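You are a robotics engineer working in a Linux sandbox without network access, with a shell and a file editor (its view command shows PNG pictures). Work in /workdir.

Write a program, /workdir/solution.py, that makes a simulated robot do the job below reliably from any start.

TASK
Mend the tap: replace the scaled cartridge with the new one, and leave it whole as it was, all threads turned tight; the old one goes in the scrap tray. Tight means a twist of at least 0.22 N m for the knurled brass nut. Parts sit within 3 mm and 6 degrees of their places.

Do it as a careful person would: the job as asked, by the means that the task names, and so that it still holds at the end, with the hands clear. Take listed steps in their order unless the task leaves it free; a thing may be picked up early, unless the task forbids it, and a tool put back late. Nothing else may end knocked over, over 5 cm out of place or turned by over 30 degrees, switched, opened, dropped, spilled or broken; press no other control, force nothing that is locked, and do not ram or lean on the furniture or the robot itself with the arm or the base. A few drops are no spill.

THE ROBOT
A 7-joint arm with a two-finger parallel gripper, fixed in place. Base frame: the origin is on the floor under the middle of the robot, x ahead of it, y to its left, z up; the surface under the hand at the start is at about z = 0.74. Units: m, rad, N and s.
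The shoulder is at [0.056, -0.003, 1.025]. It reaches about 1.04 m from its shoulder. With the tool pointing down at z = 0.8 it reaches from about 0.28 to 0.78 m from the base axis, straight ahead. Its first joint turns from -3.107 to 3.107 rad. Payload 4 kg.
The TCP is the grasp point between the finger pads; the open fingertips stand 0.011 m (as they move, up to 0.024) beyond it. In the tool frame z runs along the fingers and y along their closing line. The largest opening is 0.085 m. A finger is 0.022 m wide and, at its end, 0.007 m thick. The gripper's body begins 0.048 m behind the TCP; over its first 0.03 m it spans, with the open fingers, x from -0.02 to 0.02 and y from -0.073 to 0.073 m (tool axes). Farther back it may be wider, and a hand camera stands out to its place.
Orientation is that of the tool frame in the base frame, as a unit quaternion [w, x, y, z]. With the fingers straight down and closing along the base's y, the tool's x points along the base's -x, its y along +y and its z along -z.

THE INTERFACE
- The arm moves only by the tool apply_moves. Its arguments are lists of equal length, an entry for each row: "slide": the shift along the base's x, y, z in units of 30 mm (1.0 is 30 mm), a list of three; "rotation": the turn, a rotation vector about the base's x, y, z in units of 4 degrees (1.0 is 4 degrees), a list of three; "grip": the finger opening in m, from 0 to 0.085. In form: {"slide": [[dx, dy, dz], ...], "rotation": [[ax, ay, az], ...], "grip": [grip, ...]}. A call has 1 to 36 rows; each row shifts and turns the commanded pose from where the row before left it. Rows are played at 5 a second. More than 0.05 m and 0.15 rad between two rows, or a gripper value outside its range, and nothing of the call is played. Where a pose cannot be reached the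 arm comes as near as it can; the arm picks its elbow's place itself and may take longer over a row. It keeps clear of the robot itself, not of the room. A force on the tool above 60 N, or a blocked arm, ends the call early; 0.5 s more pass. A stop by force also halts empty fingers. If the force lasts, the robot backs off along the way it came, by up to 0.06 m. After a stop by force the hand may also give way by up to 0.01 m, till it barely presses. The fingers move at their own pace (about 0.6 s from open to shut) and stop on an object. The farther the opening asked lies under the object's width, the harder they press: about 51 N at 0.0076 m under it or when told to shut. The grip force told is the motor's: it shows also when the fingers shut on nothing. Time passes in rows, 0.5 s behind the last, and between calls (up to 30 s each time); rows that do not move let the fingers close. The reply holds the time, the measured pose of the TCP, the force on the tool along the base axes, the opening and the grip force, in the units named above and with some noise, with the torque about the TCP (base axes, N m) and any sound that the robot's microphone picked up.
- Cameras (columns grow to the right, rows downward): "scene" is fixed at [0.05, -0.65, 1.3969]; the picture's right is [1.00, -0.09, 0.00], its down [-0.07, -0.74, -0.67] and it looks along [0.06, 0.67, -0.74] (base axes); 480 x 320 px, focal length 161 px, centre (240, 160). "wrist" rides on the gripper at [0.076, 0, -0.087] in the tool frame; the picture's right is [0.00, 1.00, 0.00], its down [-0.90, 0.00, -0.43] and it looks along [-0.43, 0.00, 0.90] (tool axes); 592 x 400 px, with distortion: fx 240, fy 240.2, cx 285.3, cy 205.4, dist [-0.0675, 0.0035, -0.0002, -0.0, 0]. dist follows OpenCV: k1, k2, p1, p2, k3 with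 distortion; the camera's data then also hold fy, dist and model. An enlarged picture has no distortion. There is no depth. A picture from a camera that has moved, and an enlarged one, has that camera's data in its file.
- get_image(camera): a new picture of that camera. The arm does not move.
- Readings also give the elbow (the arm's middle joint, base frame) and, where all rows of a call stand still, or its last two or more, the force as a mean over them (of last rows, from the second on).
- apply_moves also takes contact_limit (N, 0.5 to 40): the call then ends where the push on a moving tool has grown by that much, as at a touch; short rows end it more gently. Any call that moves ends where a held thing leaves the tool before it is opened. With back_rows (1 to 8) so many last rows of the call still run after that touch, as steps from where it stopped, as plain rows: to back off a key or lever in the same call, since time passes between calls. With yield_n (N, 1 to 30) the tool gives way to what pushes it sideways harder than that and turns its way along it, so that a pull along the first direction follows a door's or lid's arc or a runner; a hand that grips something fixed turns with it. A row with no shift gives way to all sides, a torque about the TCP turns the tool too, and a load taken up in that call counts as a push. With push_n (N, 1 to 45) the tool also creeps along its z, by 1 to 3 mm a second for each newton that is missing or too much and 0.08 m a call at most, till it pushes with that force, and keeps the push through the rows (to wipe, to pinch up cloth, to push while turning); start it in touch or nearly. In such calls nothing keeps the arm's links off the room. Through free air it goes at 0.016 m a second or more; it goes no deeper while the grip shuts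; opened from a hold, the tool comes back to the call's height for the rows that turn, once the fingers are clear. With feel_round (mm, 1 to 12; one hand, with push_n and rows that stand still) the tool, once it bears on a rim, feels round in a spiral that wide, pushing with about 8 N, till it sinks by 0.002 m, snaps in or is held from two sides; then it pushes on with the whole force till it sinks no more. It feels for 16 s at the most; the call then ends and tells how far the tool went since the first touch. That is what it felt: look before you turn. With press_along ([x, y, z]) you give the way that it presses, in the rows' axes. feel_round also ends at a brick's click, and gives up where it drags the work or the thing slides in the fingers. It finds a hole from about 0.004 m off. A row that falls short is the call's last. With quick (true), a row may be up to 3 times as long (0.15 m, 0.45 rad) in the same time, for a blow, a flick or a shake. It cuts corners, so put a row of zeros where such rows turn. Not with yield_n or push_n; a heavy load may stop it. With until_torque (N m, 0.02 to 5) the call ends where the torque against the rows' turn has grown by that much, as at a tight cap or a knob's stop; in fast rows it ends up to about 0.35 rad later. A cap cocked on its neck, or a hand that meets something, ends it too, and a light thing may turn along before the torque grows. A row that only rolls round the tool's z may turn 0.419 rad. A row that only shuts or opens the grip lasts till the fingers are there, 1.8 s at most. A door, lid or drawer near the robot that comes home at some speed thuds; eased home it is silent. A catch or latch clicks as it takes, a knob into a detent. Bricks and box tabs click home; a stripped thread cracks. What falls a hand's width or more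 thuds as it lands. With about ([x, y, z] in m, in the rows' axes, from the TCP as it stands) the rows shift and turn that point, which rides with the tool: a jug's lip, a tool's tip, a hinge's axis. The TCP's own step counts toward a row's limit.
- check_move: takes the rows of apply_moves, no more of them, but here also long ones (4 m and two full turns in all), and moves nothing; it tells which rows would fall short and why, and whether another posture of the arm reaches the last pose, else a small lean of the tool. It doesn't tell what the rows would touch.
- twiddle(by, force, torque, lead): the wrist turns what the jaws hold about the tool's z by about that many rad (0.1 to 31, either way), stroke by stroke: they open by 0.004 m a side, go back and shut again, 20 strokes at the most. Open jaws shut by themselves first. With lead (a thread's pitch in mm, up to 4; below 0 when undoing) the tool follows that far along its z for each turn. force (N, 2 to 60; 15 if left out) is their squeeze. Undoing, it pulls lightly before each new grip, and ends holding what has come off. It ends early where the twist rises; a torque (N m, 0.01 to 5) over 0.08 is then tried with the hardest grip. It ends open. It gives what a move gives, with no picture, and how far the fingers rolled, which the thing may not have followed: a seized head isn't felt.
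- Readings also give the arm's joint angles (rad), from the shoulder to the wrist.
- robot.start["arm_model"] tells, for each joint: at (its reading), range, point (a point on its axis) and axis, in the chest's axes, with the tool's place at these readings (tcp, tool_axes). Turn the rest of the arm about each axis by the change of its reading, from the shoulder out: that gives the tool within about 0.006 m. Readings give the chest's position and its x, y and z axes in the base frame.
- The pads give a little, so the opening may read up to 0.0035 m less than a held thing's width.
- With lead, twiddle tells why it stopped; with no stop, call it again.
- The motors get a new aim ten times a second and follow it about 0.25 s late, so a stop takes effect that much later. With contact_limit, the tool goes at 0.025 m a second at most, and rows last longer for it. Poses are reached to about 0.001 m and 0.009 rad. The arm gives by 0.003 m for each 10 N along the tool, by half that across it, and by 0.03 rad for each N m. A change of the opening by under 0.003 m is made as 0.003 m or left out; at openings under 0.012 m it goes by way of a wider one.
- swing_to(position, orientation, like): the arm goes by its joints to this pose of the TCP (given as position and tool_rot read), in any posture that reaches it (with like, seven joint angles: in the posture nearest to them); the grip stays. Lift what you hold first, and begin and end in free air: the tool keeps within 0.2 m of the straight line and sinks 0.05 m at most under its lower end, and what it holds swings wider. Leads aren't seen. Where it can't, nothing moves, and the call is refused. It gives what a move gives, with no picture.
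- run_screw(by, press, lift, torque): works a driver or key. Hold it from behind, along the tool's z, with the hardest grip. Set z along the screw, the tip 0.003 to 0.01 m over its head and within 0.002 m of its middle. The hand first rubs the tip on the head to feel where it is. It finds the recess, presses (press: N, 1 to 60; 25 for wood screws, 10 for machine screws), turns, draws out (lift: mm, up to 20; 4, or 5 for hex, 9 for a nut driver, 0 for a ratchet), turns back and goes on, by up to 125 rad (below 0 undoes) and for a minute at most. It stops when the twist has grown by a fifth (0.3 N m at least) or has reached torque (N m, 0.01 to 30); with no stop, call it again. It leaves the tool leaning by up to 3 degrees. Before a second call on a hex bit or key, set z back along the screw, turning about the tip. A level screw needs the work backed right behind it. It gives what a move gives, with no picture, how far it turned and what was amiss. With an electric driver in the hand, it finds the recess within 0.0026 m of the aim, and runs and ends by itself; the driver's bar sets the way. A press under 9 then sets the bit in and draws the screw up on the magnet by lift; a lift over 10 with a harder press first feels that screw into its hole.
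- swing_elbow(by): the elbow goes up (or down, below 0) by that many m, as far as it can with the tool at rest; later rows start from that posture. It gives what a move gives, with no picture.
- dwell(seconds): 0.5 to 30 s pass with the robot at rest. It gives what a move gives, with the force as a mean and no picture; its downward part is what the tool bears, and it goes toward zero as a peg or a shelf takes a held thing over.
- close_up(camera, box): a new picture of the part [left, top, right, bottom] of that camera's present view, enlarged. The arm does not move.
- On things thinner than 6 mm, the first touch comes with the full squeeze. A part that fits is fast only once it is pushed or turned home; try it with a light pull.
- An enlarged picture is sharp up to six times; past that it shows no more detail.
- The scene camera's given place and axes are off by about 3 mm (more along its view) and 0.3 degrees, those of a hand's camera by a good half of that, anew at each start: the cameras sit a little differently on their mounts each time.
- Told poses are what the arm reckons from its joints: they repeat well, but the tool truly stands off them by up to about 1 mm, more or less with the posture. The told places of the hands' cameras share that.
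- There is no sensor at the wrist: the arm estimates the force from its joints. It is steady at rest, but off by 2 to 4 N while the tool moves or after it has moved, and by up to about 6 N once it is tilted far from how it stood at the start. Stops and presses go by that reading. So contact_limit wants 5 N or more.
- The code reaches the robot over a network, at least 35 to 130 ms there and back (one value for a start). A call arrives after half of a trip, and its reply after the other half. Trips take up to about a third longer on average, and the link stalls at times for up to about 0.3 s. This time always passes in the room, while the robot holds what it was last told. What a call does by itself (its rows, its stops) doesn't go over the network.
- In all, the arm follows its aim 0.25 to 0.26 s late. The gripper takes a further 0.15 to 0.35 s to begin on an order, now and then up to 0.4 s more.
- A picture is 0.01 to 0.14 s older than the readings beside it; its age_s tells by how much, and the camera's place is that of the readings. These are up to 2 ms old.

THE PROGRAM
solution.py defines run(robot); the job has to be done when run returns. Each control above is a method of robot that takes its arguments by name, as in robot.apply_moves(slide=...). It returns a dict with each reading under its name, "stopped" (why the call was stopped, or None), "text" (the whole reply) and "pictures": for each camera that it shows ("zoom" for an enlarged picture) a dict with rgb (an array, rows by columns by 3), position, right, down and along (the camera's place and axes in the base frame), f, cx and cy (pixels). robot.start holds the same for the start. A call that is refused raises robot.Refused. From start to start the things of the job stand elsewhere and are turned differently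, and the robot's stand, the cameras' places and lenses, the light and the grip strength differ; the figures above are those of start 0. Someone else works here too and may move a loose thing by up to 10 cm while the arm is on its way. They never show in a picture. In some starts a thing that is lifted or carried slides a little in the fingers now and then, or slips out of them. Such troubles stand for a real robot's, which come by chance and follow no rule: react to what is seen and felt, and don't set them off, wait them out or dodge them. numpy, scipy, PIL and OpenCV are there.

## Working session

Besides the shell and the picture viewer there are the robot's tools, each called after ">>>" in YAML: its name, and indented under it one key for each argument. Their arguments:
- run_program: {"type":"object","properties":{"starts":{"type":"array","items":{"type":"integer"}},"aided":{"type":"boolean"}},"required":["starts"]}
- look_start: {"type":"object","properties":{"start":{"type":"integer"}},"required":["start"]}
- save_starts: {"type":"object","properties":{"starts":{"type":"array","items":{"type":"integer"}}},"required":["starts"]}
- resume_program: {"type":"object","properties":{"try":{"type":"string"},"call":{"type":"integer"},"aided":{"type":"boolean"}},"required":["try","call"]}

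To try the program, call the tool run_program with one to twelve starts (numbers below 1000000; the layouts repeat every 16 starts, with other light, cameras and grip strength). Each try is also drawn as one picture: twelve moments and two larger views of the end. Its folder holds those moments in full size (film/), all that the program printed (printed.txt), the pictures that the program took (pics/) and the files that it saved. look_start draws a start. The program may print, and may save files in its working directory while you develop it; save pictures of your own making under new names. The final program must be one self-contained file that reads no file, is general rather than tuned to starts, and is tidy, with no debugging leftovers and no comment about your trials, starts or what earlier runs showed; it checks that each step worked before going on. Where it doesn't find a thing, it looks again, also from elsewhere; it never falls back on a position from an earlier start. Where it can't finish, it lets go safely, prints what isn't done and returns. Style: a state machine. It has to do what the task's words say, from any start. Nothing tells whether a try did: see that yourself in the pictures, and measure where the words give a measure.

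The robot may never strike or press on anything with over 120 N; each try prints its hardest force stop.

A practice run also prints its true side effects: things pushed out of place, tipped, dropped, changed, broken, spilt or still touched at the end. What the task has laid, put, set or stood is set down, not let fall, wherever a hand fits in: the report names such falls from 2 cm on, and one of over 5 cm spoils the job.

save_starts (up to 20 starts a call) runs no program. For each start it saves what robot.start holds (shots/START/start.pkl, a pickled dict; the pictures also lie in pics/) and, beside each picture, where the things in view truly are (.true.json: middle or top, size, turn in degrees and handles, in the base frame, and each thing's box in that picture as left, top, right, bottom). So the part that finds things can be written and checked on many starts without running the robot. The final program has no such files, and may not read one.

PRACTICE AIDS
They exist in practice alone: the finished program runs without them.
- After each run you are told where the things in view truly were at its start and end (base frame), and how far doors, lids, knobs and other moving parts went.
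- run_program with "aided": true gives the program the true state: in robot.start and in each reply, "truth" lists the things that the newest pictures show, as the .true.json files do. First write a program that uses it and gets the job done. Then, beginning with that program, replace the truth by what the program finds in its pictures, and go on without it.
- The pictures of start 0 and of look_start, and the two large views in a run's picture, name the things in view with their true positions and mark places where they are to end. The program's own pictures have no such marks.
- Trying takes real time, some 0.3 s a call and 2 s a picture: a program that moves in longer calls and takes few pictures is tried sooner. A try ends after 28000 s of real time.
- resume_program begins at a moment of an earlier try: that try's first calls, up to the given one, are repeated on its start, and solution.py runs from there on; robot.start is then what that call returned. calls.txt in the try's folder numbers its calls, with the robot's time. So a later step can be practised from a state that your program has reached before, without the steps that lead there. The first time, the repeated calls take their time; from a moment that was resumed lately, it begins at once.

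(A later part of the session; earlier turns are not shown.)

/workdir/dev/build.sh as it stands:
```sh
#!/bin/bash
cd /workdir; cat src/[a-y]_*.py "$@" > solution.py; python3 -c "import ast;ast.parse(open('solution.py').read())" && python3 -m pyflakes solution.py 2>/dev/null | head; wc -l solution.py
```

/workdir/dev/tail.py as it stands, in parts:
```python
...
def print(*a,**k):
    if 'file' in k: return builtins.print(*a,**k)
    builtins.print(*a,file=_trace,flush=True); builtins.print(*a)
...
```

View /workdir/runs/046_start207/film.png

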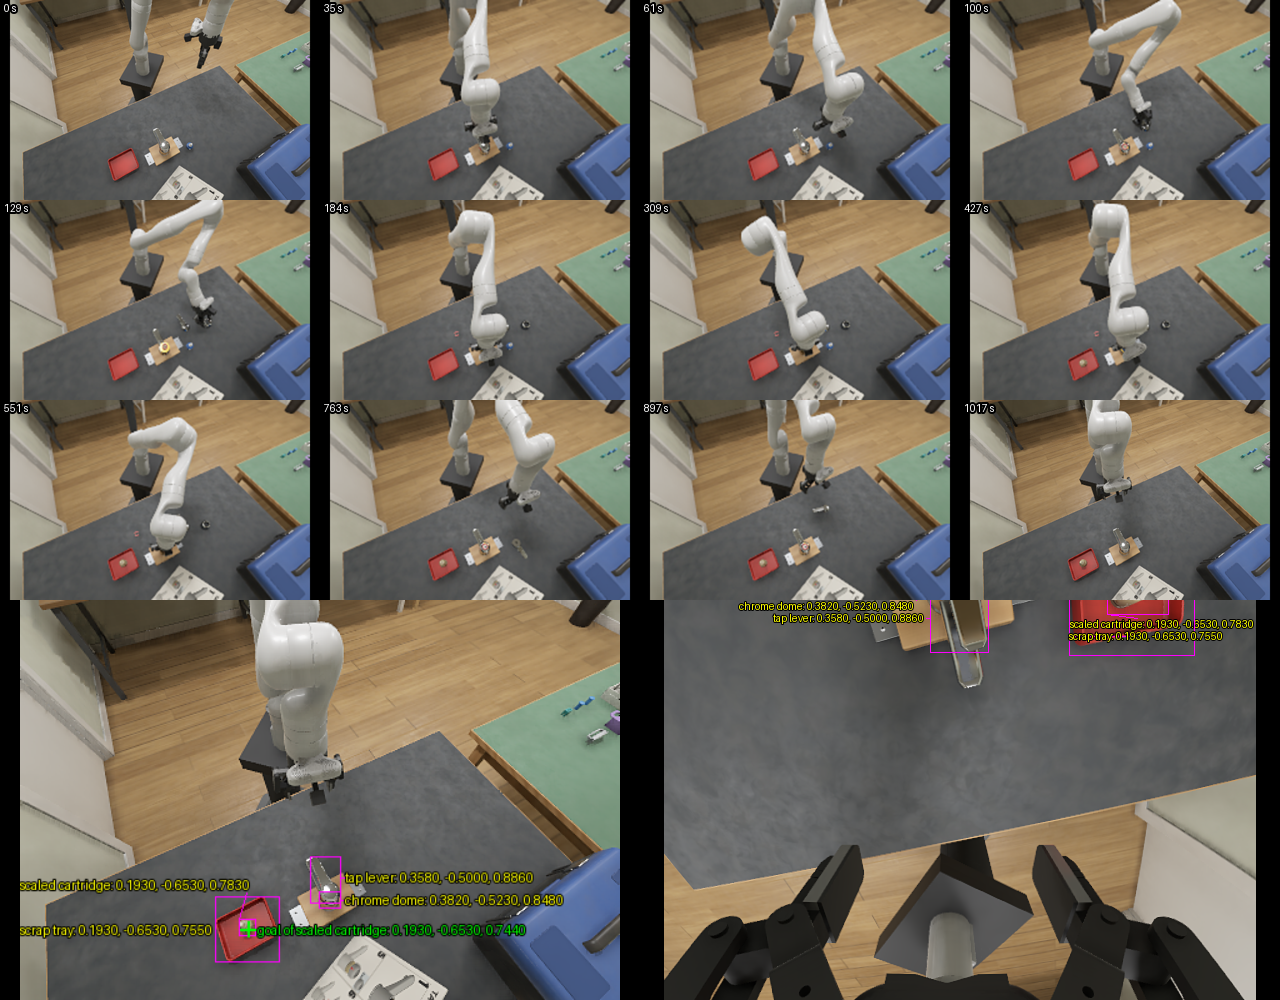

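View /workdir/runs/046_start209/film.png

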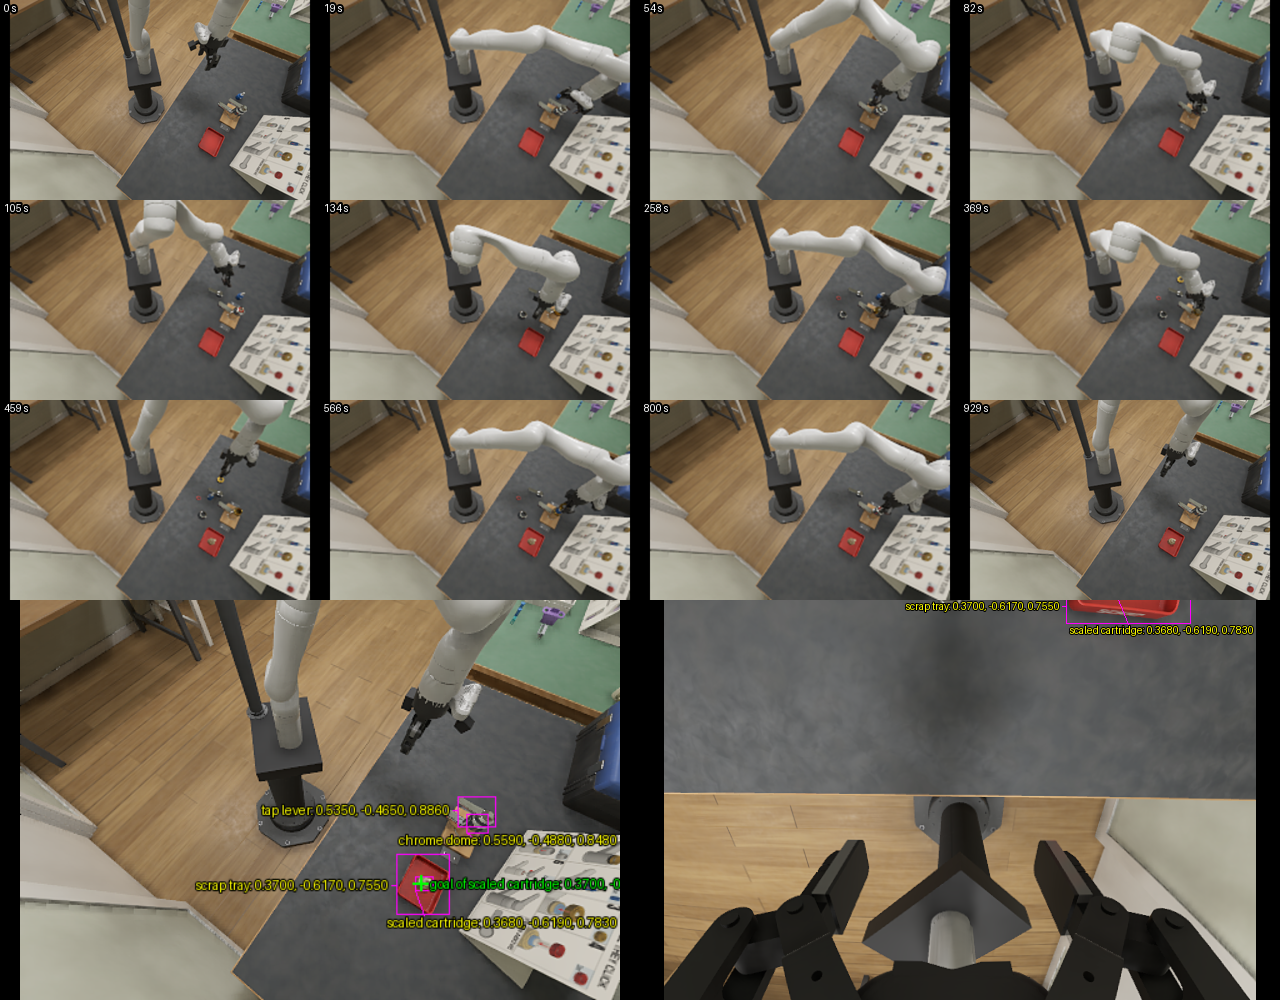

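```bash
cd /workdir && for s in 202 205; do echo == $s; grep -n -A1 twiddle runs/046_start$s/calls.txt | tail -12; done
python3 - <<'EOF'
import ast,re
src=open('/workdir/solution.py').read()
t=ast.parse(src)
names=set()
for n in ast.walk(t):
    if isinstance(n,(ast.FunctionDef,ast.ClassDef)): names.add(n.name)
    elif isinstance(n,(ast.Import,ast.ImportFrom)): names|={(a.asname or a.name) for a in n.names}
    elif isinstance(n,ast.Name) and isinstance(n.ctx,ast.Store): names.add(n.id)
print("names that occur only once:",[n for n in sorted(names) if len(re.findall(r'\b'+n+r'\b',src))<2])
EOF
cat > dev/undo_probe.py <<'EOF'
def run(robot):
    r = robot.apply_moves(slide=[[0, 0, 0]] * 3, rotation=[[0, 0, 0]] * 3, grip=[0.0396] * 3)
    r = robot.dwell(seconds=1)
    zero = r["moment"][2]
    print("gap", r["finger_gap"], "grip", r["grasp_force"], "Mz at rest", zero)
    for k in range(24):
        robot.apply_moves(slide=[[0, 0, 0]] * 2, rotation=[[0, 0, 0.125], [0, 0, 0]], grip=[0.0396] * 2)
        r = robot.dwell(seconds=0.6)
        print(f"{0.5 * (k + 1):.1f} deg back: Mz {r['moment'][2] - zero:+.2f}")
    robot.apply_moves(slide=[[0, 0, 0]] * 2, rotation=[[0, 0, 0]] * 2, grip=[0.075] * 2)
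EOF
```

```text
== 202
104:104 206.8 s twiddle
105:105 260.1 s twiddle
106:106 304.2 s twiddle
107:107 335.6 s twiddle
108-108 337.2 s apply_moves
--
285:285 647.8 s twiddle
286:286 681.0 s twiddle
287:287 715.1 s twiddle
288:288 737.0 s twiddle
289-289 738.8 s apply_moves
== 205
103:103 214.2 s twiddle
104:104 253.7 s twiddle
105:105 292.5 s twiddle
106:106 312.2 s twiddle
107-107 313.2 s apply_moves
--
229:229 524.4 s twiddle
230:230 558.2 s twiddle
231:231 591.8 s twiddle
232:232 614.3 s twiddle
233-233 616.1 s apply_moves
names that occur only once: []
```

```bash
cd /workdir && cp dev/undo_probe.py solution.py
```

```text
(no output)
```

>>> resume_program:
  try: "046_start202"
  call: 288

```text
start 202: the program ran to its end; ended at 794 s after 51 calls; force stops 0; side effects: none; picture: runs/047_start202/film.png
truly, at the start (base frame, m): new cartridge middle [0.445, -0.29, 0.779], turned 60.0 degrees; chrome dome middle [0.523, -0.452, 0.848], turned -135.0 degrees; tap lever middle [0.5, -0.429, 0.886], turned -135.0 degrees; scrap tray top [0.335, -0.582, 0.744], turned -135.0 degrees
truly, at the end (base frame, m): new cartridge middle [0.525, -0.454, 0.847], turned -134.0 degrees; red limit ring middle [0.355, -0.38, 0.745], turned -143.0 degrees; knurled brass nut middle [0.523, -0.452, 0.842], turned 85.0 degrees; chrome dome middle [0.626, -0.172, 0.759], turned -112.0 degrees; tap lever middle [0.55, -0.268, 0.757], turned -119.0 degrees; scaled cartridge middle [0.334, -0.584, 0.783], turned -155.0 degrees; scrap tray top [0.335, -0.582, 0.744], turned -135.0 degrees; scrap tray middle [0.335, -0.582, 0.755], turned -135.0 degrees; leaflet middle [0.697, -0.677, 0.873], turned -128.0 degrees
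gap 0.0484 grip 45.7 Mz at rest 0.0
0.5 deg back: Mz -0.38
1.0 deg back: Mz -0.18
1.5 deg back: Mz -0.36
2.0 deg back: Mz -0.42
2.5 deg back: Mz -0.46
3.0 deg back: Mz -0.37
3.5 deg back: Mz -0.40
4.0 deg back: Mz -0.44
4.5 deg back: Mz -0.48
5.0 deg back: Mz -0.47
5.5 deg back: Mz -0.47
6.0 deg back: Mz -0.49
6.5 deg back: Mz -0.54
7.0 deg back: Mz -0.43
7.5 deg back: Mz -0.58
8.0 deg back: Mz -0.50
8.5 deg back: Mz -0.53
9.0 deg back: Mz -0.34
9.5 deg back: Mz -0.39
10.0 deg back: Mz -0.47
10.5 deg back: Mz -0.31
11.0 deg back: Mz -0.31
11.5 deg back: Mz -0.29
12.0 deg back: Mz -0.22
```

>>> resume_program:
  try: "046_start205"
  call: 232

```text
start 205: the program ran to its end; ended at 674 s after 51 calls; force stops 0; side effects: none; picture: runs/048_start205/film.png
truly, at the start (base frame, m): new cartridge middle [0.362, -0.306, 0.779], turned 92.0 degrees; chrome dome middle [0.417, -0.488, 0.848], turned -135.0 degrees; tap lever middle [0.394, -0.464, 0.886], turned -135.0 degrees; scrap tray top [0.229, -0.617, 0.744], turned -135.0 degrees
truly, at the end (base frame, m): new cartridge middle [0.419, -0.489, 0.847], turned -134.0 degrees; red limit ring middle [0.25, -0.399, 0.745], turned -145.0 degrees; knurled brass nut middle [0.417, -0.488, 0.842], turned -126.0 degrees; chrome dome middle [0.602, -0.24, 0.759], turned -105.0 degrees; tap lever middle [0.478, -0.3, 0.757], turned -126.0 degrees; scaled cartridge middle [0.229, -0.617, 0.783], turned -165.0 degrees; scrap tray top [0.229, -0.617, 0.744], turned -135.0 degrees; scrap tray middle [0.229, -0.617, 0.755], turned -135.0 degrees; leaflet middle [0.507, -0.768, 0.873], turned -125.0 degrees
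gap 0.0479 grip 40.7 Mz at rest -0.28
0.5 deg back: Mz +0.00
1.0 deg back: Mz -0.01
1.5 deg back: Mz +0.06
2.0 deg back: Mz -0.05
2.5 deg back: Mz +0.00
3.0 deg back: Mz -0.50
3.5 deg back: Mz -0.11
4.0 deg back: Mz -0.42
4.5 deg back: Mz -0.41
5.0 deg back: Mz -0.33
5.5 deg back: Mz +0.07
6.0 deg back: Mz -0.07
6.5 deg back: Mz +0.13
7.0 deg back: Mz -0.10
7.5 deg back: Mz +0.38
8.0 deg back: Mz -0.15
8.5 deg back: Mz -0.02
9.0 deg back: Mz +0.37
9.5 deg back: Mz +0.45
10.0 deg back: Mz -0.04
10.5 deg back: Mz +0.52
11.0 deg back: Mz +0.47
11.5 deg back: Mz +0.11
12.0 deg back: Mz +0.16
```

```bash
cd /workdir && dev/build.sh && md5sum solution.py runs/046_start200/solution.py
```

```text
1885 solution.py
76e202473ebf576374a2e549bcfd4b1c  solution.py
76e202473ebf576374a2e549bcfd4b1c  runs/046_start200/solution.py
```

```bash
cd /workdir && cat > dev/undo_probe.py <<'EOF'
import math
import numpy as np
from scipy.spatial.transform import Rotation


def rot(r):
    w, x, y, z = r["tool_rot"]
    return Rotation.from_quat([x, y, z, w])


def run(robot):
    robot.apply_moves(slide=[[0, 0, 0]] * 3, rotation=[[0, 0, 0]] * 3, grip=[0.0396] * 3)
    first = rot(robot.dwell(seconds=1))
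    lags, moments = [], []
    for k in range(60):
        r = robot.apply_moves(slide=[[0, 0, 0]] * 3, rotation=[[0, 0, 0.25], [0, 0, 0], [0, 0, 0]],
                              grip=[0.0396] * 3)
        went = (rot(r) * first.inv()).as_rotvec()[2]
        lags.append(math.radians(k + 1) - went)
        moments.append(r["moment"][2])
    free, free_m = np.median(lags[35:]), np.median(moments[35:])
    print("twist from give, by degree:", " ".join(f"{(l - free) / 0.03:.2f}" for l in lags))
    print("twist from reading, by degree:", " ".join(f"{free_m - m:.2f}" for m in moments))
    robot.apply_moves(slide=[[0, 0, 0]] * 2, rotation=[[0, 0, 0]] * 2, grip=[0.075] * 2)
EOF
cp dev/undo_probe.py solution.py; for s in 208 209; do echo == $s; grep twiddle runs/046_start$s/calls.txt | tail -5; done
```

```text
== 208
112 348.8 s twiddle
242 555.1 s twiddle
243 589.0 s twiddle
244 622.7 s twiddle
245 645.9 s twiddle
== 209
109 333.3 s twiddle
262 611.2 s twiddle
263 646.3 s twiddle
264 681.7 s twiddle
265 695.1 s twiddle
```

>>> resume_program:
  try: "046_start205"
  call: 232

```text
start 205: the program ran to its end; ended at 694 s after 63 calls; force stops 0; side effects: none; picture: runs/049_start205/film.png
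truly, at the start (base frame, m): new cartridge middle [0.362, -0.306, 0.779], turned 92.0 degrees; chrome dome middle [0.417, -0.488, 0.848], turned -135.0 degrees; tap lever middle [0.394, -0.464, 0.886], turned -135.0 degrees; scrap tray top [0.229, -0.617, 0.744], turned -135.0 degrees
truly, at the end (base frame, m): new cartridge middle [0.419, -0.489, 0.847], turned -135.0 degrees; red limit ring middle [0.25, -0.399, 0.745], turned -145.0 degrees; knurled brass nut middle [0.417, -0.488, 0.842], turned -77.0 degrees; tap lever middle [0.478, -0.3, 0.757], turned -126.0 degrees; scaled cartridge middle [0.229, -0.617, 0.783], turned -165.0 degrees; scrap tray top [0.229, -0.617, 0.744], turned -135.0 degrees; scrap tray middle [0.229, -0.617, 0.755], turned -135.0 degrees; leaflet middle [0.507, -0.768, 0.873], turned -125.0 degrees
twist from give, by degree: 0.45 0.70 0.84 0.43 0.51 0.46 0.33 0.32 0.36 0.14 0.21 0.08 0.00 0.01 0.03 -0.05 -0.03 0.13 0.08 0.09 0.10 0.11 -0.06 -0.12 -0.08 0.08 0.05 0.06 0.03 0.06 0.03 0.06 0.09 -0.07 0.03 0.07 0.04 -0.06 -0.08 -0.05 -0.07 0.04 0.02 0.07 -0.16 0.01 -0.00 -0.02 -0.05 0.00 -0.02 -0.04 0.01 -0.01 -0.03 0.02 0.14 0.12 0.10 0.15
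twist from reading, by degree: 0.54 0.77 0.68 0.35 0.48 0.57 0.54 0.24 0.47 -0.09 0.22 0.17 0.15 -0.08 -0.17 -0.05 0.04 -0.09 0.02 -0.12 -0.06 -0.01 0.07 0.01 0.05 0.00 0.04 -0.12 -0.14 -0.02 -0.03 0.04 -0.08 -0.11 -0.01 0.00 0.00 -0.18 0.09 0.09 -0.03 0.02 0.02 -0.04 0.04 0.07 0.00 -0.03 0.13 0.16 -0.08 0.06 -0.02 0.06 -0.06 0.00 -0.10 -0.08 -0.10 -0.04
```

>>> resume_program:
  try: "046_start202"
  call: 288

```text
start 202: the program ran to its end; ended at 813 s after 63 calls; force stops 0; side effects: none; picture: runs/050_start202/film.png
truly, at the start (base frame, m): new cartridge middle [0.445, -0.29, 0.779], turned 60.0 degrees; chrome dome middle [0.523, -0.452, 0.848], turned -135.0 degrees; tap lever middle [0.5, -0.429, 0.886], turned -135.0 degrees; scrap tray top [0.335, -0.582, 0.744], turned -135.0 degrees
truly, at the end (base frame, m): new cartridge middle [0.525, -0.454, 0.847], turned -134.0 degrees; red limit ring middle [0.355, -0.38, 0.745], turned -143.0 degrees; knurled brass nut middle [0.523, -0.452, 0.842], turned 112.0 degrees; chrome dome middle [0.626, -0.172, 0.759], turned -112.0 degrees; tap lever middle [0.55, -0.268, 0.757], turned -119.0 degrees; scaled cartridge middle [0.334, -0.584, 0.783], turned -155.0 degrees; scrap tray top [0.335, -0.582, 0.744], turned -135.0 degrees; scrap tray middle [0.335, -0.582, 0.755], turned -135.0 degrees; leaflet middle [0.697, -0.677, 0.873], turned -128.0 degrees
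twist from give, by degree: 0.34 0.48 0.49 0.69 0.76 0.71 0.72 0.71 0.72 0.74 0.54 0.55 0.50 0.51 0.48 0.49 0.53 0.48 0.51 0.40 0.43 0.46 0.36 0.25 0.02 0.12 0.15 0.39 0.31 0.47 0.58 0.56 0.40 0.31 0.21 0.26 0.04 0.08 0.13 0.18 -0.05 0.00 -0.02 -0.04 -0.06 -0.01 -0.03 -0.05 0.00 -0.02 -0.03 -0.05 -0.00 0.11 0.09 0.07 0.12 0.10 0.15 -0.07
twist from reading, by degree: 0.31 0.35 0.47 0.50 0.49 0.56 0.63 0.60 0.67 0.58 0.46 0.46 0.44 0.37 0.31 0.45 0.30 0.35 0.27 0.27 0.27 0.30 0.29 0.09 0.05 0.07 0.07 0.08 0.31 0.37 0.54 0.56 0.52 -0.02 0.42 0.39 -0.06 0.27 -0.10 -0.18 -0.01 -0.14 -0.09 -0.10 -0.03 0.02 0.00 0.12 0.09 -0.01 0.04 0.08 0.02 0.01 0.02 0.01 0.05 -0.01 -0.02 -0.01
```

```bash
cd /workdir && dev/build.sh && md5sum solution.py runs/046_start200/solution.py
```

```text
1885 solution.py
76e202473ebf576374a2e549bcfd4b1c  solution.py
76e202473ebf576374a2e549bcfd4b1c  runs/046_start200/solution.py
```

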